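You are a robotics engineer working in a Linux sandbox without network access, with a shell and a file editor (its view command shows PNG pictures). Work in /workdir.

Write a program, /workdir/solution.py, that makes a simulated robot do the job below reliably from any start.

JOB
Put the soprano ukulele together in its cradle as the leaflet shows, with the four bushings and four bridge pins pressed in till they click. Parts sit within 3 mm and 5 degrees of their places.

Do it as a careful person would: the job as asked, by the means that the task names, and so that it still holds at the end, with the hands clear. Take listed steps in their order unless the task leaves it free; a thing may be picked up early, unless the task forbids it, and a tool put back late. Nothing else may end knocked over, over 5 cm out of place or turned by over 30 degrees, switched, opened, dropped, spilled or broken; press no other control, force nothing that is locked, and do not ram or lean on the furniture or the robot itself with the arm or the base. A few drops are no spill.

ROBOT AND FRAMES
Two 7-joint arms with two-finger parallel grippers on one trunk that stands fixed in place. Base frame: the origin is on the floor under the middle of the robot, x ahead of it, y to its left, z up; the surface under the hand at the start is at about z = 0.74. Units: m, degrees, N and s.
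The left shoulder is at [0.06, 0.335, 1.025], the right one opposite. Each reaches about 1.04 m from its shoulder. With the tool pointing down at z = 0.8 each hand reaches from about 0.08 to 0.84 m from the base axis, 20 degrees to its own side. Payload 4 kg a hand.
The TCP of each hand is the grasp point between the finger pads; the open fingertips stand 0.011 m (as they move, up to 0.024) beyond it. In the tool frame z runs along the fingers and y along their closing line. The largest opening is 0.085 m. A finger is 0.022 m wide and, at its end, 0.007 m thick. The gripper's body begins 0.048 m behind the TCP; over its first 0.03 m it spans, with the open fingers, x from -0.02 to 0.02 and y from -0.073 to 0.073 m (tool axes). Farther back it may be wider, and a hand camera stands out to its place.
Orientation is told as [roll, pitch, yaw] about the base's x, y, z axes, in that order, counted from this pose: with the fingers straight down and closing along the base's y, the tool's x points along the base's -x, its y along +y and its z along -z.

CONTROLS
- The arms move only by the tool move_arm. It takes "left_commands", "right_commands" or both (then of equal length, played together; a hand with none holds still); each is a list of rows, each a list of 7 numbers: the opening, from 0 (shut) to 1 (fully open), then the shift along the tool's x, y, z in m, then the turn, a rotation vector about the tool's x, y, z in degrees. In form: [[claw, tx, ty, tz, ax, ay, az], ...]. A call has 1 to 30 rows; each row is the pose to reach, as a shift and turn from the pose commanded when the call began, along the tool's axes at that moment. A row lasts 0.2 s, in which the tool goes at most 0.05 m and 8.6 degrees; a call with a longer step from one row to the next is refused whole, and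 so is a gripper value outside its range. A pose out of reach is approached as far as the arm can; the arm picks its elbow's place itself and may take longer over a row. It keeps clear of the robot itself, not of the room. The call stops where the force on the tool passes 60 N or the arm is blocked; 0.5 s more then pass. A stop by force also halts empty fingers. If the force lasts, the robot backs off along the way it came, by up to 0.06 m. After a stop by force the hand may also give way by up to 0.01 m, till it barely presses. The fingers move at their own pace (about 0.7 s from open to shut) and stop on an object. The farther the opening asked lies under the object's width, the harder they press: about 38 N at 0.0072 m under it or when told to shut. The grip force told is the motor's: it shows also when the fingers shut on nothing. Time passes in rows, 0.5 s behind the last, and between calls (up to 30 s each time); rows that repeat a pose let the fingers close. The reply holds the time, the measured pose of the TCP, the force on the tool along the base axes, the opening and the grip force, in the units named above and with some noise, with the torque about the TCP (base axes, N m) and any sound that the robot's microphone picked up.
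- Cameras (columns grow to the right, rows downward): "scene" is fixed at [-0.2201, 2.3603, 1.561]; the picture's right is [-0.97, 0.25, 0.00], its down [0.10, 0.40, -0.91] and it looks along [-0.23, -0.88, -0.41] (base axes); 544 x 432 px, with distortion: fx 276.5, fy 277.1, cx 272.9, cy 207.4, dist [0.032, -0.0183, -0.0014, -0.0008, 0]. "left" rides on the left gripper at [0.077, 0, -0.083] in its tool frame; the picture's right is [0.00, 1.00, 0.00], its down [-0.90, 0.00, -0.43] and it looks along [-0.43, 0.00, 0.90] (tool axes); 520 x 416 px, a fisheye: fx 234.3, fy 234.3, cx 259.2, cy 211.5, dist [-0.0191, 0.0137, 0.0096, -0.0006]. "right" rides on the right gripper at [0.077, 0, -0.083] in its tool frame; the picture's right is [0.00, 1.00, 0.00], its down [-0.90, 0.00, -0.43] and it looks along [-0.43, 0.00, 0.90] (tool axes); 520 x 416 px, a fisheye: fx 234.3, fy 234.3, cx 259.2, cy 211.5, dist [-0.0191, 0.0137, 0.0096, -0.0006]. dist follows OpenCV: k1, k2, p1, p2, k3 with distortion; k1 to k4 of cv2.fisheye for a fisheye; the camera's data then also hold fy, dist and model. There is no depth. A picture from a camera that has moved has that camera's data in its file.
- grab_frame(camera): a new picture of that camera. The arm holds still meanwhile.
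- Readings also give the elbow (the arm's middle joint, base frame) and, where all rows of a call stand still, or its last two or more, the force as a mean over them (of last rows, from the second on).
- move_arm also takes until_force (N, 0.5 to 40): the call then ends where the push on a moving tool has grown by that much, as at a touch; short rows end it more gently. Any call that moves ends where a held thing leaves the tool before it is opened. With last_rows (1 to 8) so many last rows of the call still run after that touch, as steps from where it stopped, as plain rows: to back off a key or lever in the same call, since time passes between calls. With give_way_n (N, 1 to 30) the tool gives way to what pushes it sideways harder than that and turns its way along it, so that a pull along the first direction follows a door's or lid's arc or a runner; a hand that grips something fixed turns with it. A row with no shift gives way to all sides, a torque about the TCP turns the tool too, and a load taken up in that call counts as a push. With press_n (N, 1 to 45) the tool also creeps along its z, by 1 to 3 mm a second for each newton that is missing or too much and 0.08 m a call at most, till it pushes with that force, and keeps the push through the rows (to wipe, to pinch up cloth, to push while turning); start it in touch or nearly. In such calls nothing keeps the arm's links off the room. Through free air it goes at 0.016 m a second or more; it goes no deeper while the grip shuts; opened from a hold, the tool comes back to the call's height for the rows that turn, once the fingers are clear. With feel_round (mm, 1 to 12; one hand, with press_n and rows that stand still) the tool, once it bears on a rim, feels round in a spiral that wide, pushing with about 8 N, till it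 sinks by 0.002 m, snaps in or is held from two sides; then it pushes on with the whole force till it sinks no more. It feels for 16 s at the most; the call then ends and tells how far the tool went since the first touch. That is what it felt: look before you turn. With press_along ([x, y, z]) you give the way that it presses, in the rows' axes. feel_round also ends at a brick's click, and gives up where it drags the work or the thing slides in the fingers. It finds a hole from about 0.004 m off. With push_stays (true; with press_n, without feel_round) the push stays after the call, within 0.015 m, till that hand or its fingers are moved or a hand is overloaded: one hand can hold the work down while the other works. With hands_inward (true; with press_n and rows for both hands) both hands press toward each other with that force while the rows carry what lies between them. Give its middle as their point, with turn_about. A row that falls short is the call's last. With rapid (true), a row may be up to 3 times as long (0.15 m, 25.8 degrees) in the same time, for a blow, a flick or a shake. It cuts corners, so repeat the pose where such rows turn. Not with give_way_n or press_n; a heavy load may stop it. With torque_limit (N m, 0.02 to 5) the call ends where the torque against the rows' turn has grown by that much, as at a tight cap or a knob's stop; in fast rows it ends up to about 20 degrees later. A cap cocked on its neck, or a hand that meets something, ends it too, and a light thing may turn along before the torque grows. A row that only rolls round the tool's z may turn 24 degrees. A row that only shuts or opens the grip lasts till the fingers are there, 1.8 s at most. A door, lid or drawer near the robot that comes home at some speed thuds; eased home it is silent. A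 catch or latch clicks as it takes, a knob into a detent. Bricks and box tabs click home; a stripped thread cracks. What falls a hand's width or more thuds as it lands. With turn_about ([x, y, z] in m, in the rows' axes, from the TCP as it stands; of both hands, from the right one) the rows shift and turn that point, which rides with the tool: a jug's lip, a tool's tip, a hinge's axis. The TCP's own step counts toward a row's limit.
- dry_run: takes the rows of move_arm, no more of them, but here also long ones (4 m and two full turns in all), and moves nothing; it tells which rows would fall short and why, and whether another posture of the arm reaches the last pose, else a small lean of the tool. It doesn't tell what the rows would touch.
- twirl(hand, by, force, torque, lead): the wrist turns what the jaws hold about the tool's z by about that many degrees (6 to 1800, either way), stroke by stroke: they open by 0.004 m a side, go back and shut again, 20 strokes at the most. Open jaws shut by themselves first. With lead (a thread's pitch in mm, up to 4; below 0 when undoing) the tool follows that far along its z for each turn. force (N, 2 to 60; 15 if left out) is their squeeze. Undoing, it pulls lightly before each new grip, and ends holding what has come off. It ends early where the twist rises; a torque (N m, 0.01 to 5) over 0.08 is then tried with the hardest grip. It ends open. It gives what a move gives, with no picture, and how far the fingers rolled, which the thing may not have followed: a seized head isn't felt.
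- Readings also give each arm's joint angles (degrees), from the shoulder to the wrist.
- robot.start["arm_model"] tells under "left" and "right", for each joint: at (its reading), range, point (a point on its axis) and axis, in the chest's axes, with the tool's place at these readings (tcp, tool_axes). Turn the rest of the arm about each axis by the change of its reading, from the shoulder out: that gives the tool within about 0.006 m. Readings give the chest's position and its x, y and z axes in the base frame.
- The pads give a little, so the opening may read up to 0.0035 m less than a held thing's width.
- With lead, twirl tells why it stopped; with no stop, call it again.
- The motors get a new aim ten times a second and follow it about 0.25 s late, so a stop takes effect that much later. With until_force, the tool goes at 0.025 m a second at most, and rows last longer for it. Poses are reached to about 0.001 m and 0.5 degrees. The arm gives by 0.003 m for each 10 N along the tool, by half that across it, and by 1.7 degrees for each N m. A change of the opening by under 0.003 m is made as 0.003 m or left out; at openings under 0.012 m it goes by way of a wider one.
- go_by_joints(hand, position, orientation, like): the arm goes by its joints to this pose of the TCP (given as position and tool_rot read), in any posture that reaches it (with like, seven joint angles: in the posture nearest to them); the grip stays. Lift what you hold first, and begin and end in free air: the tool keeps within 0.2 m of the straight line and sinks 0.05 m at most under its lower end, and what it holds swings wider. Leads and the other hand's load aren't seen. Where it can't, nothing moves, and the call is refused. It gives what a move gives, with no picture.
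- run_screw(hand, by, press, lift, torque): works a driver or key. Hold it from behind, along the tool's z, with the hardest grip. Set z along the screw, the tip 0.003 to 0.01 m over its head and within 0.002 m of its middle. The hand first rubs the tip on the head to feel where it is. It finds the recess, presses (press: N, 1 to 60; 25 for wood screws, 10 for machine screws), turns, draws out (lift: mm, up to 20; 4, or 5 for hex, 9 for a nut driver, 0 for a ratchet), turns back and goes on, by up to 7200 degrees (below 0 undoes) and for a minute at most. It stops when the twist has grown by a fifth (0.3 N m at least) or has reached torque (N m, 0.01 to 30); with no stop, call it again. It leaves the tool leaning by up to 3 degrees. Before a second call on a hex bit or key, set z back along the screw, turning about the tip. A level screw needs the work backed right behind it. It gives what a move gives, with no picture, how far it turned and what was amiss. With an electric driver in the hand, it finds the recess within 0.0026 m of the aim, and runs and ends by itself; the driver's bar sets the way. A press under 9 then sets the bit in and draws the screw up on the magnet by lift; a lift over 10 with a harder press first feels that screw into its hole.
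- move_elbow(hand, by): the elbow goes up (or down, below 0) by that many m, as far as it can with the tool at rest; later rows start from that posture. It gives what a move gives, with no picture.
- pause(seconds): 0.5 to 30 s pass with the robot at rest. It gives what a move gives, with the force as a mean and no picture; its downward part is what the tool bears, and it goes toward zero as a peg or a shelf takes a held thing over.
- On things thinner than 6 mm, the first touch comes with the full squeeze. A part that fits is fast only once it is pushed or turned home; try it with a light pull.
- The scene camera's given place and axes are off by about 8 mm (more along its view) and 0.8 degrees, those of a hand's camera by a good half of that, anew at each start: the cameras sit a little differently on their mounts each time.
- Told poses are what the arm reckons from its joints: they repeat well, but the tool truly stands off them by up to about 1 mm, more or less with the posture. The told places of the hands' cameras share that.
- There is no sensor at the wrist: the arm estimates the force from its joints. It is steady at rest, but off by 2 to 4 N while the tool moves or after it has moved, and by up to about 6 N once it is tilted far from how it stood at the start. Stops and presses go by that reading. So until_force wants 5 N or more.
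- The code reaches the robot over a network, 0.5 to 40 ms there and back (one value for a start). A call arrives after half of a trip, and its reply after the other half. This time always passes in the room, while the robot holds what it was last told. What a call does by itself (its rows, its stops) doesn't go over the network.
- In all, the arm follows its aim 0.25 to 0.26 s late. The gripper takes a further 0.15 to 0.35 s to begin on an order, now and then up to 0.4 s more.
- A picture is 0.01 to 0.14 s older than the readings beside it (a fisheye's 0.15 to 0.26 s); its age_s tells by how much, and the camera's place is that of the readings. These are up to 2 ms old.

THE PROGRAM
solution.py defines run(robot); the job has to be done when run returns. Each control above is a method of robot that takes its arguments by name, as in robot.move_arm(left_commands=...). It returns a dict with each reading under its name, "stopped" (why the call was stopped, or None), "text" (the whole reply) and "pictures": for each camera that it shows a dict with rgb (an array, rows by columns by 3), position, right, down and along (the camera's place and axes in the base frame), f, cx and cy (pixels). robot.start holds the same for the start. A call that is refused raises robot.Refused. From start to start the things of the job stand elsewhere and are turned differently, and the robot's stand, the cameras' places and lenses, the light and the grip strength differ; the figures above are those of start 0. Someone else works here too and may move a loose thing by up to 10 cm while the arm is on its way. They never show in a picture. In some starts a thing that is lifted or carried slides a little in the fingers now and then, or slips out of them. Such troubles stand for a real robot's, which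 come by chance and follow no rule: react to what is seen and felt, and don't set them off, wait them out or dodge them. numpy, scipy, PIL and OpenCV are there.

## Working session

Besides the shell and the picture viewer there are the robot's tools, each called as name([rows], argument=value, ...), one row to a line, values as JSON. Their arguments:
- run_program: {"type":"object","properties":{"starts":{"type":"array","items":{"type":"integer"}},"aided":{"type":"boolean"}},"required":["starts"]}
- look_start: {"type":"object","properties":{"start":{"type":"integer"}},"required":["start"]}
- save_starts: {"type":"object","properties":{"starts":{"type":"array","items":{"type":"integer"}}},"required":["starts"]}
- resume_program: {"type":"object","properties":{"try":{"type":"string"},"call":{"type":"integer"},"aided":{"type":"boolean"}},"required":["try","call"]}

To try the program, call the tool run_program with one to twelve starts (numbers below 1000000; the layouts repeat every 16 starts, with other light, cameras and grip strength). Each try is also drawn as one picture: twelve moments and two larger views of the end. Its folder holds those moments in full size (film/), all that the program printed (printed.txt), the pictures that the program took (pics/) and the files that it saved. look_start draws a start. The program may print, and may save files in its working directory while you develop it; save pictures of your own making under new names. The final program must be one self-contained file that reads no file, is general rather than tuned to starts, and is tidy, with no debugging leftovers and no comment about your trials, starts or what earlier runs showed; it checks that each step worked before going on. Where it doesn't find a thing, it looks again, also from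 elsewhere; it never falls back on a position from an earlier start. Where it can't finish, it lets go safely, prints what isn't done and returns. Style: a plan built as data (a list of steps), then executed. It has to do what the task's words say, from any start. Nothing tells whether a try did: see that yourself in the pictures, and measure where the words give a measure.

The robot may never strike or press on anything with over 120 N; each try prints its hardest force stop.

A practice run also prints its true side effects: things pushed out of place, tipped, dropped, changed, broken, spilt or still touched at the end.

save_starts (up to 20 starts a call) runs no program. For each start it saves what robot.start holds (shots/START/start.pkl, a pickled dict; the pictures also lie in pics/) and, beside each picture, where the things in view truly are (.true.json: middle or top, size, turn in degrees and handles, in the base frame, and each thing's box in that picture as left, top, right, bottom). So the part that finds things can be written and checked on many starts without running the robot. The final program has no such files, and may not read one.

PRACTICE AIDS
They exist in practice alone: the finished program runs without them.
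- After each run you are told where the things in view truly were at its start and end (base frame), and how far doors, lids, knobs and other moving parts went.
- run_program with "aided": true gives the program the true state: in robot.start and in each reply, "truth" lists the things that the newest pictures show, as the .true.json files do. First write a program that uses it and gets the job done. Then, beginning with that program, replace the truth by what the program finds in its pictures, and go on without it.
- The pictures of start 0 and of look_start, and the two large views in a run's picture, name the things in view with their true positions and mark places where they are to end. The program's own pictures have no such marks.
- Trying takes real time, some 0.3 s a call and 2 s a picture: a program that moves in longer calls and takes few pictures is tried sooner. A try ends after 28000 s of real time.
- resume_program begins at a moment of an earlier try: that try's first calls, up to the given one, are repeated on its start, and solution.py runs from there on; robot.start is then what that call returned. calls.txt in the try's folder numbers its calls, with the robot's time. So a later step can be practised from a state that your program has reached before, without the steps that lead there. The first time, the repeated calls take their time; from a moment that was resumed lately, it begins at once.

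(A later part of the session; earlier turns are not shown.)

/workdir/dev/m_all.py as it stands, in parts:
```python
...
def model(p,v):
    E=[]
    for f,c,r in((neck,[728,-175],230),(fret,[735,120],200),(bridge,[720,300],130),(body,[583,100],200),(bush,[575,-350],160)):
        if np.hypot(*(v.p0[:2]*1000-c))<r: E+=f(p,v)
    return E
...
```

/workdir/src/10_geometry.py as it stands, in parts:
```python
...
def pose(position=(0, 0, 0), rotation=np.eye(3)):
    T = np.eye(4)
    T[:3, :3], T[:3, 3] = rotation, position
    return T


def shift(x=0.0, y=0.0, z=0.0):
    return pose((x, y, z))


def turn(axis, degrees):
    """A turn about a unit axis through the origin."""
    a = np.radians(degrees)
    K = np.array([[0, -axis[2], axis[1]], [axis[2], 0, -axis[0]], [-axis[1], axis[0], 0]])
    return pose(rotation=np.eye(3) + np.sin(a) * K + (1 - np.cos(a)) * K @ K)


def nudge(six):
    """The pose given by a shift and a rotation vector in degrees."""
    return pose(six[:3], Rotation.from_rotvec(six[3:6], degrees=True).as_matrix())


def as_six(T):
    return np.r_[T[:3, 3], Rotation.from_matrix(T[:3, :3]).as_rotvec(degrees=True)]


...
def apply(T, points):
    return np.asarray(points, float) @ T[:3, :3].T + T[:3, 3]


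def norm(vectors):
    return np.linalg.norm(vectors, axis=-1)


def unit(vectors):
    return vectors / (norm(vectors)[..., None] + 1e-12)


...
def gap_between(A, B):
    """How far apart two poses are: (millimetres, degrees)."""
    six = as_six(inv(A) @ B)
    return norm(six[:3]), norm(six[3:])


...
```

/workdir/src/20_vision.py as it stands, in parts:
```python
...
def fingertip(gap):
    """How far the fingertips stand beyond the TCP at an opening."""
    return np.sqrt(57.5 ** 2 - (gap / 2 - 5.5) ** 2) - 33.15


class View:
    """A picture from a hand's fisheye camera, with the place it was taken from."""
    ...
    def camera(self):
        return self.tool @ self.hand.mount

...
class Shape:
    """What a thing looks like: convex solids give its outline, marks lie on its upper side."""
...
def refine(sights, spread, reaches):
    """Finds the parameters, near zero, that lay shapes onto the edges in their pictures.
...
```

View /workdir/v/a.png

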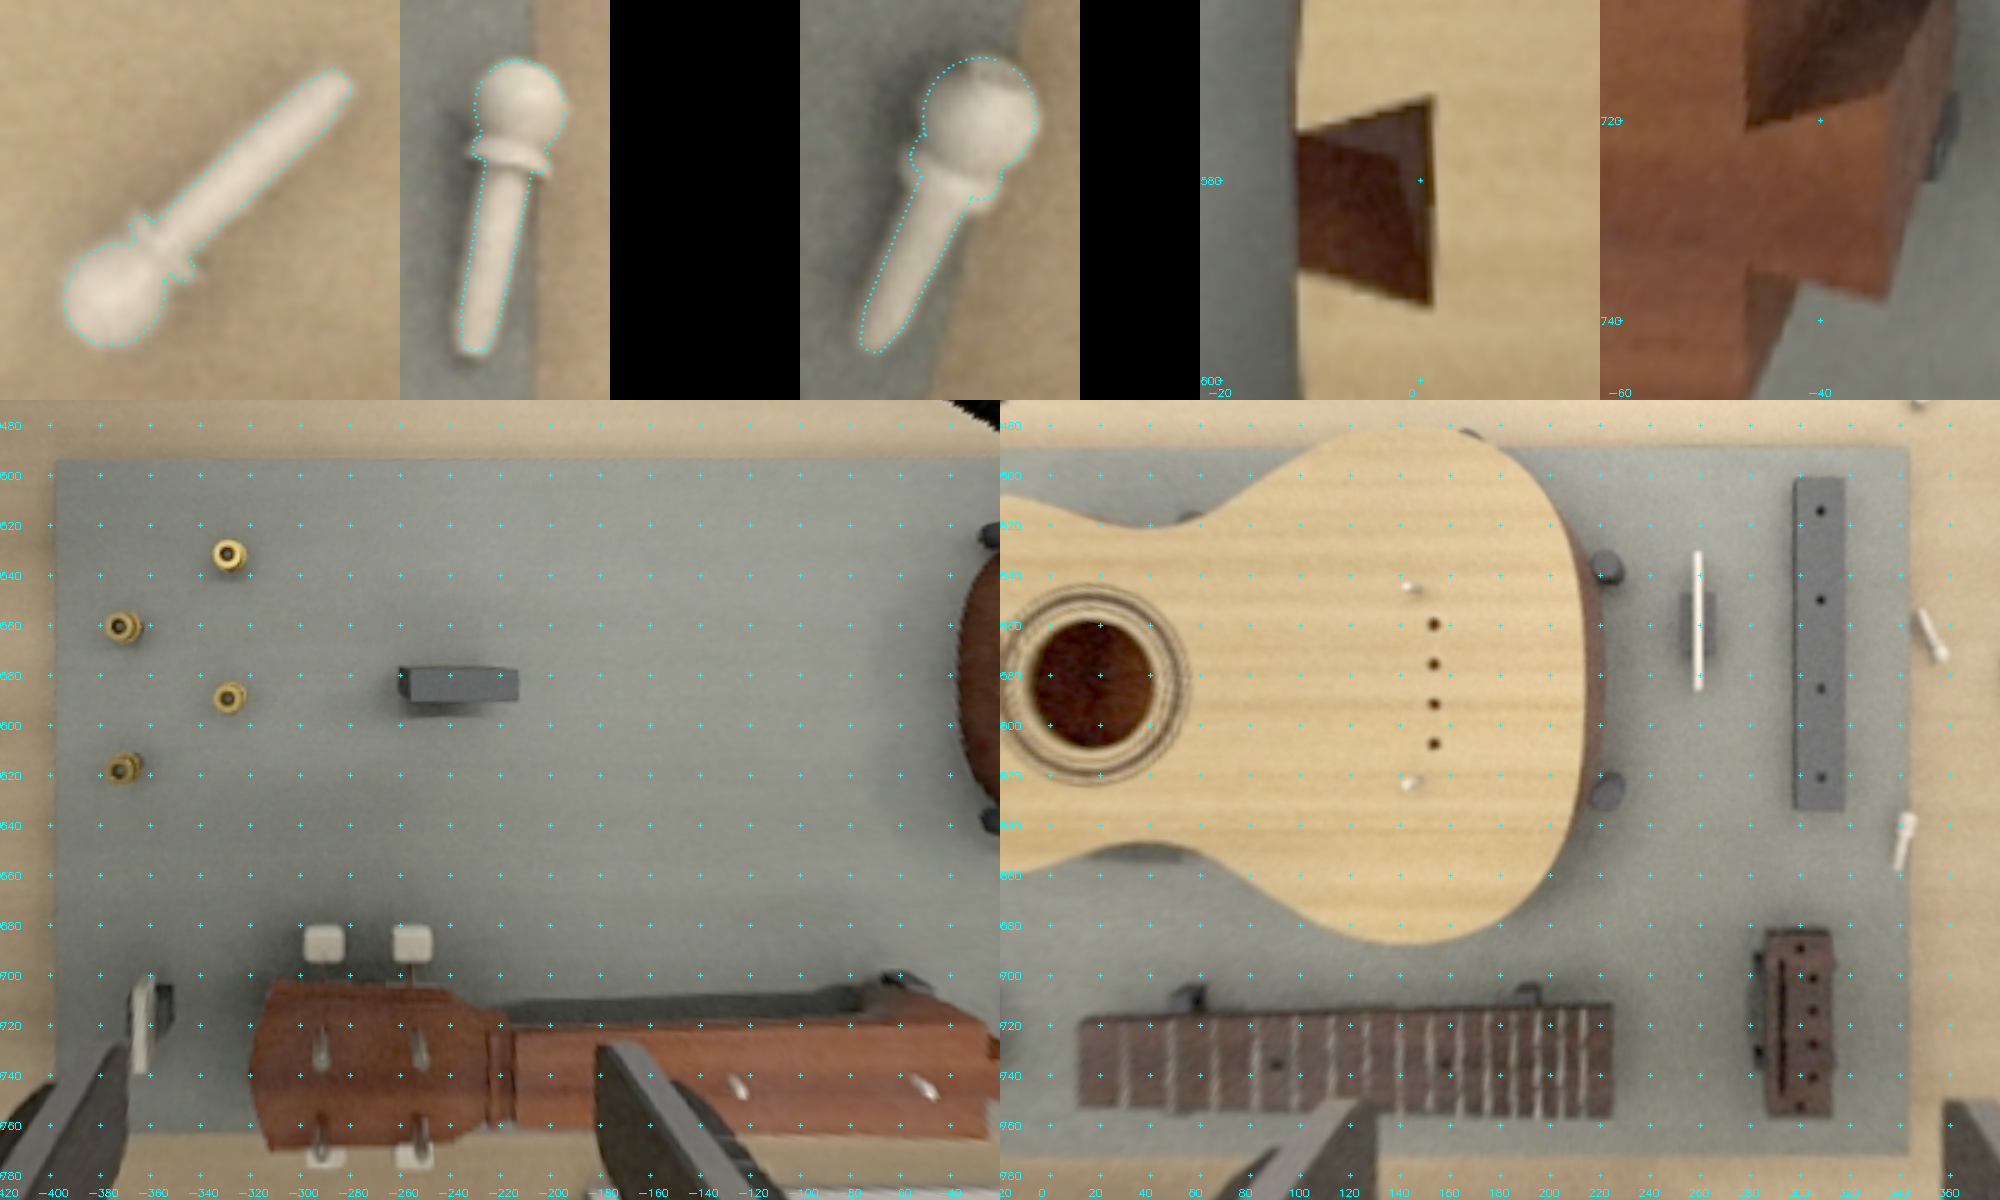

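```bash
cd /workdir && cat > src/30_shapes.py <<'EOF'


# ---------------------------------------------------------------- the kit's shapes
# Every part has its own frame: x across the strings, y toward the tail, z up, origin on its top.

def line(a, b, count, mix, kind, trim=1.5):
    """Edge points from a to b in a level plane; outward is to the right of the way."""
    a, b = np.array(a, float), np.array(b, float)
    along = unit(b - a)
    points = np.linspace(a + trim * along, b - trim * along, count)
    return Edges(points, np.tile(along, (count, 1)), np.tile(np.cross(along, Z), (count, 1)), mix, kind)


def circle(x, y, radius, count, mix, kind):
    a = np.arange(count) * 2 * np.pi / count
    outward = np.c_[np.cos(a), np.sin(a), 0 * a]
    return Edges(radius * outward + (x, y, 0), np.cross(Z, outward), outward, mix, kind)


def rectangle(x, y0, y1, mix, kind, count):
    return [line((-x, y0, 0), (x, y0, 0), count, mix, kind), line((x, y1, 0), (-x, y1, 0), count, mix, kind),
            line((x, y0, 0), (x, y1, 0), 3, mix, kind, 0.9), line((-x, y1, 0), (-x, y0, 0), 3, mix, kind, 0.9)]


def mirrored(points):
    points = np.array(points, float)
    return np.vstack([points, points * (-1, 1, 1)])


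def prism(half_outline, top, bottom):
    return mirrored([(x, y, z) for x, y in half_outline for z in (top, bottom)])


def lathed(profile, x=0.0, y=0.0):
    a = np.arange(24) * np.pi / 12
    return np.vstack([np.c_[x + r * np.cos(a), y + r * np.sin(a), z + 0 * a] for r, z in profile])


def merged(marks):
    """The same marks, those of one mix and kind joined."""
    kinds = dict.fromkeys((m.mix, m.kind) for m in marks)
    return [Edges(*(np.vstack([m[k] for m in marks if (m.mix, m.kind) == key]) for k in range(3)), *key)
            for key in kinds]


def finger_shape(gap):
    """The outline of the open fingertips, in the tool's frame turned over."""
    marks, tip = [], fingertip(gap)
    for side in (-1, 1):
        inner, outer = side * gap / 2, side * (gap / 2 + 8.3)
        for a, b, outward, count in (((-8, inner, tip), (5, inner, tip), Z, 8),
                                     ((-11, inner, tip - 3), (-11, inner, tip - 19), -side * Y, 8),
                                     ((8.3, inner + 2 * side, tip), (8.3, outer - 2 * side, tip), Z, 3)):
            points = np.linspace(a, b, count)
            marks.append(Edges(apply(DOWN, points), apply(DOWN, np.tile(unit(points[1] - points[0]), (count, 1))),
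                               apply(DOWN, np.tile(outward, (count, 1))), RED, RISE))
    return Shape(marks=merged(marks))


STRINGS = (-19.5, -6.5, 6.5, 19.5)
POSTS = [(x, y) for y in (-207.7, -243.0) for x in (16.3, -16.3)]

BODY_OUTLINE = [(0, -72.4), (20, -71.5), (40, -66), (53, -56), (59, -44), (61, -30), (58.6, -15), (53.6, 0),
                (50, 20), (52, 30), (59.6, 45), (69.4, 60), (77.4, 75), (83.4, 90), (84.5, 105), (82, 120),
                (74.6, 135), (65, 145), (52, 153), (34, 158), (0, 161)]
ROSETTE = [circle(0, 0, 21.75, 40, GREY, RISE), circle(0, 0, 24.9, 50, GREY, DARK_LINE),
           circle(0, 0, 32.5, 60, GREY, DARK_LINE)]
MORTISE = [line((10.85, -58.85, 0), (-10.85, -58.85, 0), 10, GREY, RISE, 2),
           line((7.2, -72, 0), (10.85, -58.85, 0), 6, GREY, RISE, 2),
           line((-10.85, -58.85, 0), (-7.2, -72, 0), 6, GREY, RISE, 2)]
BODY_HOLES = [circle(x, 112, 2.03, 12, GREY, RISE) for x in STRINGS]
BODY = Shape(marks=merged(ROSETTE + MORTISE + BODY_HOLES))

NECK_SOLIDS = [
    Solid(mirrored([(21.2, 0, 0), (17.25, -172.2, 0), (21.2, 0, -7), (17.25, -172.2, -6),
                    (14, 0, -17), (11, -172.2, -14)]), WOOD),
    Solid(prism([(6.9, 0), (10.7, 14.05)], 0, -40), WOOD),
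    Solid(mirrored([(21.2, 0, -7), (20, -36, -7), (21, 0, -40), (21, -10, -40)])),
    Solid(prism([(17.3, -172.2), (17.3, -182)], 0, -14)),
    Solid(prism([(17.3, -183), (26.1, -198), (28.8, -262.6), (13, -268.5), (0, -270.8)], -3.9, -14), WOOD),
]
NECK_KEYS = [Solid(prism([(47.5, y - 8), (47.5, y + 8)], -16, -24)) for y in (-207.7, -243.0)]
NECK_DOWELS = [Solid(lathed([(1.8, 0), (1.8, 4.6), (1.1, 5.6)], 0, y), WOOD, RISE) for y in (-26.4, -93.2)]
NECK = Shape(NECK_SOLIDS + NECK_KEYS, spacing=3.0)
DOWELS = Shape(NECK_DOWELS, spacing=0.8)

FRETS = [345 * (1 - 2 ** (-k / 12)) for k in range(1, 16)]
FRETBOARD = Shape([Solid(prism([(17.25, 0), (21.9, 211)], 0, -5), GREY, RISE)],
                  merged([line((-14, y, 0.5), (14, y, 0.5), 6, GREY, BRIGHT_LINE) for y in FRETS]
                         + [circle(0, y, 2.1, 12, GREY, RISE) for y in (78.85, 145.6)]), 4.0)

BRIDGE = Shape([Solid(prism([(35.9, -12.85), (35.9, 12.85)], 0, -8), WOOD)],
               merged([circle(x, 5, 2.2, 10, RED, RISE) for x in STRINGS]
                      + [circle(x, 0, 2.0, 10, RED, RISE) for x in (-31, 31)]
                      + rectangle(27.5, -8.8, -5.1, RED, RISE, 14)))

NUT = Shape(marks=merged(rectangle(17, -2.45, 2.45, BONE, FALL, 16)))
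SADDLE = Shape(marks=merged(rectangle(26.8, -1.45, 1.45, BONE, FALL, 24)))

BUSHING = Shape([Solid(lathed([(5.75, 0), (5.75, -6)]), BRASS), Solid(lathed([(6.65, -5.3), (6.65, -6.9)]), BRASS)],
                [circle(0, 0, 3.05, 14, BRASS, RISE)], 1.0)

# A pin's origin is the middle of its ball; it points down.
PIN_LENGTH = 21.2
PIN = Shape([Solid(lathed([(3.45 * np.cos(a), 3.7 * np.sin(a)) for a in np.radians(range(-75, 91, 15))]), BONE),
             Solid(lathed([(2.9, -3.9), (2.9, -4.9)]), BONE),
             Solid(lathed([(1.85, -3), (1.55, -18.2), (0.9, -PIN_LENGTH)]), BONE)], spacing=0.8)
EOF
cat > src/40_hand.py <<'EOF'


# ---------------------------------------------------------------- arms and hands

class Trouble(Exception):
    """A step did not work out."""


class Arm:
    """The joints of one arm, for choosing postures that are far from their limits."""

    EASY = np.array([-10, 55, -35, 70, 30, 65, 0])
    SCALE = np.array([120, 120, 50, 200, 80, 200, 500])
    LOW = np.array([-110, 0, -110, 24, -120, 22, -155])
    HIGH = np.array([90, 95, 60, 130, 120, 102, 155])

    def __init__(self, model, chest):
        self.at, self.range = np.array(model["at"]), np.array(model["range"])
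        self.points = np.array(model["point"]) * 1000 + chest
        self.axes = unit(np.array(model["axis"]))
        self.tool = pose(np.array(model["tcp"]) * 1000 + chest,
                         Rotation.from_matrix(np.array(model["tool_axes"]).T).as_matrix())
        self.shoulder = self.points[1]
        self.wrist = apply(inv(self.tool), self.points[5])

    def forward(self, joints):
        T = np.eye(4)
        for point, axis, angle in zip(self.points, self.axes, joints - self.at):
            step = turn(axis, angle)
            step[:3, 3] = point - step[:3, :3] @ point
            T = T @ step
        return T @ self.tool

    def stretch(self, tool):
        """How far the wrist is from the shoulder."""
        return norm(apply(tool, self.wrist) - self.shoulder)

    def posture(self, tool, seeds=None):
        """The easiest joint angles for a pose of the tool, and how awkward they are."""
        def strain(joints):
            miss = as_six(inv(tool) @ self.forward(joints))
            beyond = np.maximum(self.LOW - joints, 0) + np.maximum(joints - self.HIGH, 0)
            return np.r_[miss[:3], 3 * miss[3:], (joints - self.EASY) / self.SCALE, beyond / 8]

        if seeds is None:
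            seeds = [np.r_[self.EASY[:6], roll] for roll in (-120, 0, 120)]
        low, high = self.range[:, 0] + 3, self.range[:, 1] - 3
        best = min((optimize.least_squares(strain, np.clip(seed, low + 1, high - 1), bounds=(low, high),
                                           ftol=1e-3, max_nfev=40) for seed in seeds), key=lambda r: r.cost)
        return best.x, 2 * best.cost


class Hand:
    """One arm with its gripper and camera."""

    def __init__(self, robot, side):
        self.robot, self.side = robot, side
        start = robot.start
        self.arm = Arm(start["arm_model"][side], np.array(start["chest position"]) * 1000)
        self.offset = np.zeros(3)       # from the arm's readings to the places told for its camera
        self.balance = np.ones(3)
        self.read(start)
        self.opening = min(self.gap, 85)
        self.first_view = View(start["pictures"][side], self)
        self.told_mount = inv(self.tool) @ self.first_view.told
        self.mount = self.told_mount

    def read(self, reply):
        rotation = Rotation.from_euler("xyz", reply[f"{self.side}_tool_rot"], degrees=True).as_matrix()
        self.tool = pose(np.array(reply[f"{self.side}_position"]) * 1000 + self.offset, rotation) @ DOWN
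        self.gap = reply[f"{self.side}_finger_gap"] * 1000
        self.force = np.array(reply[f"{self.side}_ft_force"])
        self.joints = np.array(reply[f"{self.side}_joint angles"])
        self.reply = reply
        return reply

    def look(self):
        view = View(self.robot.grab_frame(camera=self.side)["pictures"][self.side], self)
        self.tool = view.tool
        return view

    def play(self, steps, **options):
        """Runs rows given as poses relative to the tool."""
        rows = [[self.opening / 85, *(as_six(step) * [0.001, 0.001, 0.001, 1, 1, 1]).tolist()] for step in steps]
        return self.read(self.robot.move_arm(**{f"{self.side}_commands": rows}, **options))

    def move(self, target, opening=None, pace=35.0, swing=7.0, settle=1, **options):
        """Goes straight to a pose, at so many millimetres and degrees a row."""
        if opening is not None:
            self.opening = opening
        while True:
            way = as_six(inv(self.tool) @ target)
            count = int(np.ceil(max(norm(way[:3]) / pace, norm(way[3:]) / swing, 1e-3)))
            steps = [nudge(way * k / count) for k in range(1, count + 1)]
            if count + settle <= 30:
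                return self.play(steps + steps[-1:] * settle, **options)
            steps = steps[:min(30, count - 1)]
            goal = self.tool @ steps[-1]
            reply = self.play(steps, **options)
            if reply["stopped"] or gap_between(self.tool, goal)[0] > 15:
                return reply

    def jump(self, target, joints=None):
        """Goes by its joints to a pose, in an easy posture."""
        if joints is None:
            joints = self.arm.posture(target)[0]
        angles = Rotation.from_matrix((target @ DOWN)[:3, :3]).as_euler("xyz", degrees=True)
        return self.read(self.robot.go_by_joints(hand=self.side, orientation=angles.tolist(), like=joints.tolist(),
                                                 position=((target[:3, 3] - self.offset) / 1000).tolist()))

    def fingers(self, opening):
        self.opening = opening
        return self.play([np.eye(4)] * 2)

    def rest(self, seconds=0.5):
        return self.read(self.robot.pause(seconds=seconds))

    def in_reach(self, tool, stretch=700):
        """The pose, drawn level toward the shoulder as far as needed."""
        while self.arm.stretch(tool) > stretch:
            tool = pose(5 * unit((self.arm.shoulder - apply(tool, self.arm.wrist)) * (1, 1, 0))) @ tool
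        return tool
EOF
cat > dev/harness.py <<'EOF'


# ---- dev harness
import pickle as _pk, time as _tm
np.set_printoptions(precision=2, suppress=True, linewidth=170)
LOG = []
def extra(r):
    return [l for l in r['text'].split('\n') if not l.startswith(('left_', 'right_', 'chest', 't:')) and 'joints allow' not in l]
_look = Hand.look
def _logged_look(self, *a, **k):
    g = self.robot.grab_frame(camera=self.side)
    view = View(g['pictures'][self.side], self)
    self.tool = view.tool
    view.entry = dict(side=self.side, pic=g['pictures'][self.side], gap=self.gap, truth=g.get('truth'), mount=self.mount, told_mount=self.told_mount, balance=self.balance, t=self.reply.get('t'), n=len(LOG))
    LOG.append(view.entry)
    return view
Hand.look = _logged_look
def dump(**more):
    _pk.dump((LOG, more), open('log.pkl', 'wb'))
def truth(reply, name):
    return [(t['centre'], t['yaw'], t['tilt']) for t in reply.get('truth') or [] if name in t['name']]
def say(h, tag):
    r = h.reply
    print('%-10s t%.1f' % (tag, r['t']), h.tool[:3, 3], 'F', h.force, 'gap %.1f' % h.gap, 'grip', r[h.side + '_grip_force'], r['stopped'] or '', extra(r) or '')
EOF
cat > dev/e4.py <<'EOF'
def calibrate(hand, body, spots):
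    views, pairs = [], []
    for x, y, z, yaw, lean in spots:
        T = hand.in_reach(body @ shift(x, y, z) @ turn(Z, yaw) @ turn(Y, lean) @ DOWN)
        t0=_tm.process_time(); q, c = hand.arm.posture(T); t1=_tm.process_time()
        r = hand.jump(T, q); print('jump', q, round(c,1), hand.joints, 'cpu %.2f'%(t1-t0)); say(hand, 'j')
        hand.rest(); reading = hand.tool
        views.append(hand.look()); pairs.append((reading, views[-1].told))
    A = np.vstack([np.c_[T[:3, :3], np.eye(3)] for T, _ in pairs] + [np.c_[np.zeros((3, 3)), 0.05 * np.eye(3)]])
    b = np.concatenate([C[:3, 3] - T[:3, 3] for T, C in pairs] + [np.zeros(3)])
    s = np.linalg.lstsq(A, b, rcond=None)[0]; print('c,w', s, (A@s-b).std())
    hand.told_mount = hand.mount = pose(s[:3], Rotation.from_matrix([(inv(T) @ C)[:3, :3] for T, C in pairs]).mean().as_matrix())
    hand.offset = s[3:]; hand.tool = views[-1].tool
    print(as_six(hand.told_mount))
    sights = []
    for v in views:
        sights.append((v, BODY, lambda x, v=v: inv(v.tool @ hand.mount @ nudge(x)) @ body @ nudge(x[6:])))
        sights.append((v, finger_shape(v.gap), lambda x: inv(hand.mount @ nudge(x)) @ DOWN))
    x, counts = refine(sights, [5, 5, 5, .6, .6, .6, 5, 5, 3, 0, 0, 3], (20, 14, 10, 6, 4, 3, 2, 2))
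    print('cal', x, np.array(counts).round().tolist())
    hand.mount = hand.mount @ nudge(x)
    return body @ nudge(x[6:])

def run(robot):
    R = Hand(robot, 'right'); L = Hand(robot, 'left')
    body = shift(583, 60.6, 808.3)
    L.move(shift(400, 450, 1000) @ DOWN)
    print(robot.dry_run(right_commands=[[1, -0.4, 0, 0.2, 0, 0, 0]]))
    R.move(shift(600, -60, 950) @ DOWN)
    body = calibrate(R, body, [(50, -40, 90, 0, 0), (-40, -40, 70, 180, 0), (0, -110, 70, -90, 0), (0, -60, 110, -90, 20)])
    print('body', as_six(body))
    for k in range(4):
        R.rest(); a = R.tool; R.look(); print(as_six(inv(body @ DOWN) @ a), as_six(inv(body @ DOWN) @ R.tool))
    for o in (60, 42.5, 20, 10, 5, 0, 85):
        R.fingers(o); say(R, 'open %s' % o)
    neck = body @ shift(145, -107.7, -15.4)
    views = []
    for y in (-80, -200):
        T = R.in_reach(neck @ shift(0, y, 70) @ turn(Z, -90) @ DOWN)
        R.jump(T); R.rest(); views.append(R.look())
    f = fit(views, NECK, neck, [3, 3, 2, 1, 1, 2]); print('neck', as_six(f.pose), f.score)
    dump(body=body, neck=f.pose)
EOF
cat > dev/build.sh <<'EOF'
#!/bin/bash
# usage: build.sh upto extra...
cd /workdir; up=$1; shift
files=$(ls src/[0-9]*.py | awk -v u=$up '{n=substr($0,5,2); if (n<=u) print}')
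cat $files "$@" > solution.py; python3 -m py_compile solution.py && wc -l solution.py
EOF
chmod +x dev/build.sh; dev/build.sh 40 dev/harness.py dev/e4.py
```

```text
592 solution.py
```

run_program(starts=[3], aided=true)

```text
start 3: the program ran to its end; ended at 50 s after 36 calls; force stops 0; side effects: none; picture: runs/005_start3/film.png
truly, at the start (base frame, m): ukulele neck middle [0.728, -0.175, 0.779], turned -90.0 degrees; fretboard middle [0.735, 0.121, 0.765], turned -90.0 degrees; bone nut middle [0.725, -0.365, 0.766], turned -90.0 degrees; bridge middle [0.72, 0.3, 0.765], turned -90.0 degrees; bone saddle middle [0.56, 0.26, 0.766], turned -90.0 degrees; tuner bushing middle [0.53, -0.33, 0.764], turned -90.0 degrees; tuner bushing middle [0.56, -0.375, 0.764], turned -90.0 degrees; soprano ukulele body middle [0.583, 0.105, 0.784], turned -90.0 degrees
truly, at the end (base frame, m): ukulele neck middle [0.728, -0.175, 0.779], turned -90.0 degrees; fretboard middle [0.735, 0.121, 0.765], turned -90.0 degrees; bone nut middle [0.725, -0.365, 0.766], turned -90.0 degrees; bridge middle [0.72, 0.3, 0.765], turned -90.0 degrees; tuner bushing middle [0.53, -0.33, 0.764], turned -90.0 degrees; tuner bushing middle [0.56, -0.375, 0.764], turned -90.0 degrees; tuner bushing middle [0.59, -0.33, 0.764], turned -90.0 degrees; ukulele workboard middle [0.635, -0.03, 0.767], turned -90.0 degrees; blue plug middle [0.415, 0.613, 0.747], turned 31.0 degrees; yellow plug middle [0.385, 0.613, 0.747], turned 168.0 degrees; blue plug middle [0.455, 0.613, 0.747], turned 170.0 degrees; yellow plug middle [0.345, 0.613, 0.747], turned 119.0 degrees; green plug middle [0.485, 0.613, 0.747], turned 130.0 degrees; red plug middle [0.315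, 0.613, 0.747], turned 171.0 degrees; green plug middle [0.525, 0.613, 0.747], turned 166.0 degrees; red plug middle [0.275, 0.613, 0.747], turned 13.0 degrees
0.014, 0.07], 'yaw': 166.0, 'tilt': 90, 'foot_top_z': [0.74, 0.754]}, {'name': 'red plug', 'centre': [0.275, 0.613, 0.747], 'size': [0.014, 0.014, 0.07], 'yaw': 13.0, 'tilt': 90, 'foot_top_z': [0.74, 0.754]}, {'name': 'white plug', 'centre': [0.555, 0.621, 0.745], 'size': [0.011, 0.011, 0.054], 'yaw': 121.0, 'tilt': 90, 'foot_top_z': [0.74, 0.751]}], 'pictures': {}}
jump [ 22.13  62.31 -35.63  36.94  31.12  86.49 137.34] 0.2 [ 22.5  62.3 -34.5  36.6  30.2  86.6 137.8] cpu 0.12
j          t6.9 [633.1  21.1 897.8] F [ 0.9 -1.8  0.7] gap 85.3 grip 0.1  
jump [ 19.5   52.32 -36.74  65.19  29.97  71.39 -54.45] 0.1 [ 19.1  52.6 -37.7  65.2  30.9  71.6 -54.9] cpu 0.12
j          t18.5 [543.3  20.9 877.9] F [ 0.1 -1.   0.3] gap 85.3 grip 0.0  
jump [ 11.51  51.89 -36.75  66.14  29.87  70.91  43.12] 0.0 [ 11.6  51.7 -36.5  66.4  29.8  70.7  43.2] cpu 0.20
j          t25.4 [582.9 -49.5 878.5] F [0.7 0.6 1. ] gap 85.3 grip 0.1  
jump [  3.01  48.96 -42.1   70.87  15.64  58.42  52.21] 0.1 [  3.4  48.8 -41.4  70.6  15.1  58.6  52.5] cpu 0.18
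j          t28.2 [583.3   0.7 918.4] F [-0.1 -0.8  0.7] gap 85.3 grip 0.1  
c,w [ 76.92   0.02 -83.04   0.13  -0.49   0.11] 0.08725831635907663
[ 76.92   0.02 -83.04 -19.98 -20.04  88.37]
cal [-3.33 -2.06 -4.2  -0.07 -0.22 -0.15 -0.03 -0.04 -0.14  0.    0.    0.08] [[220.0, 220.0], [12.0, 9.0], [220.0, 220.0], [12.0, 12.0], [172.0, 172.0], [12.0, 12.0], [220.0, 220.0], [12.0, 12.0]]
body [582.97  60.56 808.16   0.     0.     0.08]
[  -0.38  -60.45 -110.14  -15.57   15.67   89.17] [  -0.25  -60.42 -110.02  -15.5    15.65   89.19]
[  -0.38  -60.45 -110.04  -15.57   15.67   89.17] [  -0.25  -60.42 -110.02  -15.5    15.65   89.19]
[  -0.38  -60.55 -110.04  -15.57   15.67   89.17] [  -0.25  -60.52 -110.02  -15.5    15.65   89.19]
[  -0.38  -60.45 -110.04  -15.57   15.67   89.17] [  -0.14  -60.42 -110.02  -15.5    15.66   89.19]
open 60    t35.1 [583.43   0.11 918.21] F [-0.1 -0.8  0.8] gap 60.5 grip 0.1  
open 42.5  t36.4 [583.43   0.01 918.21] F [-0.2 -0.9  0.8] gap 42.5 grip 0.0  
open 20    t38.0 [583.43   0.01 918.21] F [-0.2 -0.9  0.8] gap 20.2 grip 0.0  
open 10    t39.3 [583.43   0.11 918.21] F [-0.2 -0.9  0.8] gap 10.1 grip 0.0  
open 5     t40.6 [583.43   0.01 918.21] F [-0.2 -0.9  0.8] gap 4.3 grip 0.0  
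open 0     t41.8 [583.43   0.11 918.31] F [-0.2 -1.   0.8] gap 0.0 grip 34.8  
open 85    t43.5 [583.43   0.11 918.21] F [-0.2 -1.   0.8] gap 85.3 grip 0.1  
neck [728.   -47.68 794.13   0.07   0.08   0.04] 0.7165153051650401
```

```bash
cd /workdir && ls && ls src dev runs && cat src/10_geometry.py src/20_vision.py
```

```text
__pycache__
dev
pics
runs
shots
solution.py
src
start0
v
dev:
base0.py
base1.py
build.sh
cal3.pkl
cal3b.pkl
d3.py
devtools.py
e1.py
e2.py
e3.py
e4.py
edge.py
geo3.pkl
harness.py
kin.py
m_all.py
m_body.py
mont.py
sift_cal.py
t.py
t2.py
vis.py

runs:
002_start3
003_start3
004_start3
005_start3

src:
10_geometry.py
20_vision.py
30_shapes.py
40_hand.py
from collections import namedtuple
from dataclasses import dataclass, field

import cv2
import numpy as np
from scipy import ndimage, optimize
from scipy.spatial.transform import Rotation


# ---------------------------------------------------------------- geometry

X, Y, Z = np.eye(3)


def pose(position=(0, 0, 0), rotation=np.eye(3)):
    T = np.eye(4)
    T[:3, :3], T[:3, 3] = rotation, position
    return T


def shift(x=0.0, y=0.0, z=0.0):
    return pose((x, y, z))


def turn(axis, degrees):
    """A turn about a unit axis through the origin."""
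    a = np.radians(degrees)
    K = np.array([[0, -axis[2], axis[1]], [axis[2], 0, -axis[0]], [-axis[1], axis[0], 0]])
    return pose(rotation=np.eye(3) + np.sin(a) * K + (1 - np.cos(a)) * K @ K)


def nudge(six):
    """The pose given by a shift and a rotation vector in degrees."""
    return pose(six[:3], Rotation.from_rotvec(six[3:6], degrees=True).as_matrix())


def as_six(T):
    return np.r_[T[:3, 3], Rotation.from_matrix(T[:3, :3]).as_rotvec(degrees=True)]


def inv(T):
    return pose(-T[:3, :3].T @ T[:3, 3], T[:3, :3].T)


def apply(T, points):
    return np.asarray(points, float) @ T[:3, :3].T + T[:3, 3]


def norm(vectors):
    return np.linalg.norm(vectors, axis=-1)


def unit(vectors):
    return vectors / (norm(vectors)[..., None] + 1e-12)


def angle_between(a, b):
    return np.degrees(np.arccos(np.clip(unit(a) @ unit(b), -1, 1)))


def heading(vector):
    return np.degrees(np.arctan2(vector[1], vector[0]))


def gap_between(A, B):
    """How far apart two poses are: (millimetres, degrees)."""
    six = as_six(inv(A) @ B)
    return norm(six[:3]), norm(six[3:])


def at_height(T, z):
    return shift(z=z - T[2, 3]) @ T


DOWN = turn(Y, 180)     # the tool pointing down, its camera on the robot's side


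# ---------------------------------------------------------------- pictures and edge fitting

# Mixes of red, green and blue in which one material stands out from its surroundings.
GREY = (0.33, 0.34, 0.33)
RED = (1.0, 0.0, 0.0)
BONE = (0.0, 0.0, 1.0)
WOOD = (0.55, -1.0, 0.0)
BRASS = (-0.15, 1.0, -1.0)

# Kinds of edge: the mix rises or falls outward, or is a thin bright or dark line.
RISE, FALL, BRIGHT_LINE, DARK_LINE = 1, -1, 2, -2

Edges = namedtuple("Edges", "points along outward mix kind")
Solid = namedtuple("Solid", "corners mix kind", defaults=(None, FALL))


def fingertip(gap):
    """How far the fingertips stand beyond the TCP at an opening."""
    return np.sqrt(57.5 ** 2 - (gap / 2 - 5.5) ** 2) - 33.15


class View:
    """A picture from a hand's fisheye camera, with the place it was taken from."""

    def __init__(self, picture, hand):
        self.hand, self.gap = hand, hand.gap
        self.rgb = np.asarray(picture["rgb"], np.float32)
        axes = np.array([picture["right"], picture["down"], picture["along"]], float).T
        self.told = pose(np.array(picture["position"]) * 1000, Rotation.from_matrix(axes).as_matrix())
        self.focal = np.array([picture["f"], picture.get("fy", picture["f"])])
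        self.centre = np.array([picture["cx"], picture["cy"]])
        self.bend = np.r_[np.array(picture["dist"])[3::-1], 1]
        self.mixes = {}

    @property
    def tool(self):
        return self.told @ inv(self.hand.told_mount)

    @property
    def camera(self):
        return self.tool @ self.hand.mount

    def lens(self, points):
        """Pixels of points given in the camera's frame."""
        radius = norm(points[..., :2]) + 1e-9
        angle = np.arctan2(radius, points[..., 2])
        bent = angle * np.polyval(self.bend, angle ** 2)
        return points[..., :2] * (bent / radius)[..., None] * self.focal + self.centre

    def pixels(self, points):
        return self.lens(apply(inv(self.camera), points))

    def sees(self, points, rim=6):
        """Which points, in the camera's frame, lie in the picture and not behind the hand."""
        px = self.lens(points)
        height, width = self.rgb.shape[:2]
        seen = (points[..., 2] > 0) & (norm(px - self.centre) < width / 2 - rim)
        seen &= (px[..., 1] > rim) & (px[..., 1] < height - rim)
        eye = self.hand.mount[:3, 3]
        rays = points @ self.hand.mount[:3, :3].T + 1e-9
        tip, half = fingertip(self.gap), self.gap / 2
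        blocks = [((-22, -78, -200), (22, 78, tip - 40))]
        for inner, outer, reach in ((half + 0.3, half + 9, 0), (half + 8, half + 17, 5)):
            blocks += [((-12, inner, tip - 42), (10, outer, tip - reach)),
                       ((-12, -outer, tip - 42), (10, -inner, tip - reach))]
        for low, high in blocks:
            a, b = (np.array(low) - eye) / rays, (np.array(high) - eye) / rays
            enter, leave = np.minimum(a, b).max(-1), np.maximum(a, b).min(-1)
            seen &= (enter > leave) | (enter > 1)
        return seen

    def sample(self, mix, px):
        if mix not in self.mixes:
            mixed = (self.rgb * self.hand.balance) @ np.array(mix)
            self.mixes[mix] = cv2.GaussianBlur(mixed, (0, 0), 0.6)
        return ndimage.map_coordinates(self.mixes[mix], [px[..., 1], px[..., 0]], order=1, mode="nearest")

    def colours(self, points):
        """The colours at a grid of points of the room, and which of them are in sight."""
        local = apply(inv(self.camera), points)
        px = self.lens(local).astype(np.float32)
        colours = cv2.remap(self.rgb, px[..., 0], px[..., 1], cv2.INTER_LINEAR)
        return colours * self.hand.balance, self.sees(local)


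@dataclass
class Shape:
    """What a thing looks like: convex solids give its outline, marks lie on its upper side."""
    solids: list = field(default_factory=list)
    marks: list = field(default_factory=list)
    spacing: float = 2.0

    def edges(self, eye):
        """The edges that show from a point given in the shape's frame."""
        return (self.marks if eye[2] > 0 else []) + self.outline(eye)

    def outline(self, eye):
        if not self.solids:
            return []
        ahead = unit(unit(np.vstack([s.corners for s in self.solids]) - eye).mean(0))
        across = np.linalg.svd(ahead[None])[2][1:]

        def flat(points):
            return (points - eye) @ across.T / np.maximum((points - eye) @ ahead, 1)[:, None]

        rings = [s.corners[cv2.convexHull(np.float32(flat(s.corners) * 1000), returnPoints=False)[:, 0]]
                 for s in self.solids]
        found = []
        for solid, ring in zip(self.solids, rings):
            if solid.mix is None:
                continue
            sides = np.roll(ring, -1, 0) - ring
            ends = np.cumsum(norm(sides))
            spots = np.arange(self.spacing / 2, ends[-1], self.spacing)
            side = np.searchsorted(ends, spots)
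            along = unit(sides[side])
            points = ring[side] + sides[side] - along * (ends[side] - spots)[:, None]
            outward = unit(np.cross(along, points - eye))
            outward *= np.sign(((points - solid.corners.mean(0)) * outward).sum(1))[:, None]
            free = angle_sine(along, points - eye) > 0.35
            beside = flat(points + 0.6 * outward)
            for other in rings:
                if other is not ring:
                    free &= ~inside_convex(flat(other), beside)
            found.append(Edges(points[free], along[free], outward[free], solid.mix, solid.kind))
        return found


def angle_sine(a, b):
    return norm(np.cross(unit(a), unit(b)))


def inside_convex(ring, points):
    sides, to = np.roll(ring, -1, 0) - ring, points[:, None] - ring
    turns = sides[:, 0] * to[..., 1] - sides[:, 1] * to[..., 0]
    return (turns > 0).all(1) | (turns < 0).all(1)


def match_edges(view, shape, place, reach):
    """Pairs the visible edge points of a shape with the picture's edges within reach (pixels).

    place is the shape's pose in the camera's frame. Returns the points, the pixels found for
    them, the directions searched and weights, which are zero where there is no edge.
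    """
    found = [(np.zeros((0, 3)), np.zeros((0, 2)), np.zeros((0, 2)), np.zeros(0))]
    steps = np.arange(-reach - 2, reach + 2.01, 0.5)
    for edges in shape.edges(inv(place)[:3, 3]):
        seen = view.sees(apply(place, edges.points + 0.8 * edges.outward))
        if not seen.any():
            continue
        points = edges.points[seen]
        px, further, outside = (view.lens(apply(place, points + 0.1 * d))
                                for d in (0, edges.along[seen], edges.outward[seen]))
        tangent = unit(further - px)
        normal = tangent[:, ::-1] * (-1, 1)
        normal *= np.sign((normal * (outside - px)).sum(1))[:, None]
        line = px[:, None] + steps[:, None] * normal[:, None]
        profile = np.mean([view.sample(edges.mix, line + k * tangent[:, None]) for k in (-1, 0, 1)], 0)
        if abs(edges.kind) == 1:
            answer = (profile[:, 5:-1] - profile[:, 1:-5]) * edges.kind / 2
        else:
            answer = (2 * profile[:, 3:-3] - profile[:, 6:] - profile[:, :-6]) * edges.kind / 4
        before, middle, after = answer[:, :-2], answer[:, 1:-1], answer[:, 2:]
        merit = np.where((middle >= before) & (middle > after), middle, 0)
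        merit = merit * np.exp(-0.5 * (steps[4:-4] / (0.8 * reach)) ** 2)
        best = np.arange(len(points)), merit.argmax(1)
        a, b, c = before[best], middle[best], after[best]
        offset = steps[4:-4][best[1]] + 0.25 * np.clip((a - c) / np.minimum(a - 2 * b + c, -1e-6), -2, 2)
        weight = np.where(merit[best] > 1.2, np.minimum(b / 6, 1), 0)
        found.append((points, px + offset[:, None] * normal, normal, weight))
    return [np.concatenate(column) for column in zip(*found)]


def refine(sights, spread, reaches):
    """Finds the parameters, near zero, that lay shapes onto the edges in their pictures.

    sights are (view, shape, place), place giving the shape's pose in the camera's frame for some
    parameters; spread says how far each parameter is expected from zero. Returns the parameters
    and, for each sight, how many edge points were in view and how many of them fit.
    """
    spread = np.maximum(np.array(spread, float), 1e-4)
    x, loose = np.zeros(len(spread)), np.flatnonzero(spread > 1e-3)

    def misfits(x):
        return [((view.lens(apply(place(x), points)) - px) * normal).sum(1)
                for (view, _, place), (points, px, normal, _) in zip(sights, matches)]

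    for reach in reaches:
        matches = [match_edges(view, shape, place(x), reach) for view, shape, place in sights]
        strength = np.concatenate([m[3] for m in matches])
        misfit = np.concatenate(misfits(x))
        slopes = np.zeros((len(misfit), len(x)))
        for k in loose:
            slopes[:, k] = (np.concatenate(misfits(x + 0.01 * np.eye(len(x))[k])) - misfit) / 0.01
        step = np.zeros(len(x))
        for width in (0.8, 0.5, 0.3, 0.25, 0.25):
            weight = 3 * strength / (1 + ((misfit + slopes @ step) / (width * reach)) ** 2) ** 2
            step = -np.linalg.solve(slopes.T @ (weight[:, None] * slopes) + np.diag(spread ** -2),
                                    slopes.T @ (weight * misfit) + x / spread ** 2)
        x = x + step
    return x, [(len(r), float((m[3] * (abs(r) < 0.8)).sum())) for r, m in zip(misfits(x), matches)]


Fit = namedtuple("Fit", "pose score")
NEAR, WIDE = (3, 2, 2), (8, 6, 4, 3, 2, 2)


def fit(views, shape, guess, spread, reaches=WIDE, pivot=(0, 0, 0)):
    """The pose of a shape near a guess, and the share of its edges that the pictures confirm.

    spread holds the doubt in the guess: shifts along the shape's axes, then turns about them
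    through the pivot.
    """
    def placed(x):
        return guess @ pose(pivot) @ nudge(x) @ inv(pose(pivot))

    sights = [(view, shape, lambda x, room=inv(view.camera): room @ placed(x)) for view in views]
    x, counts = refine(sights, spread, reaches)
    seen, fitting = np.sum(counts, 0)
    return Fit(placed(x), fitting / max(seen, 16))
```

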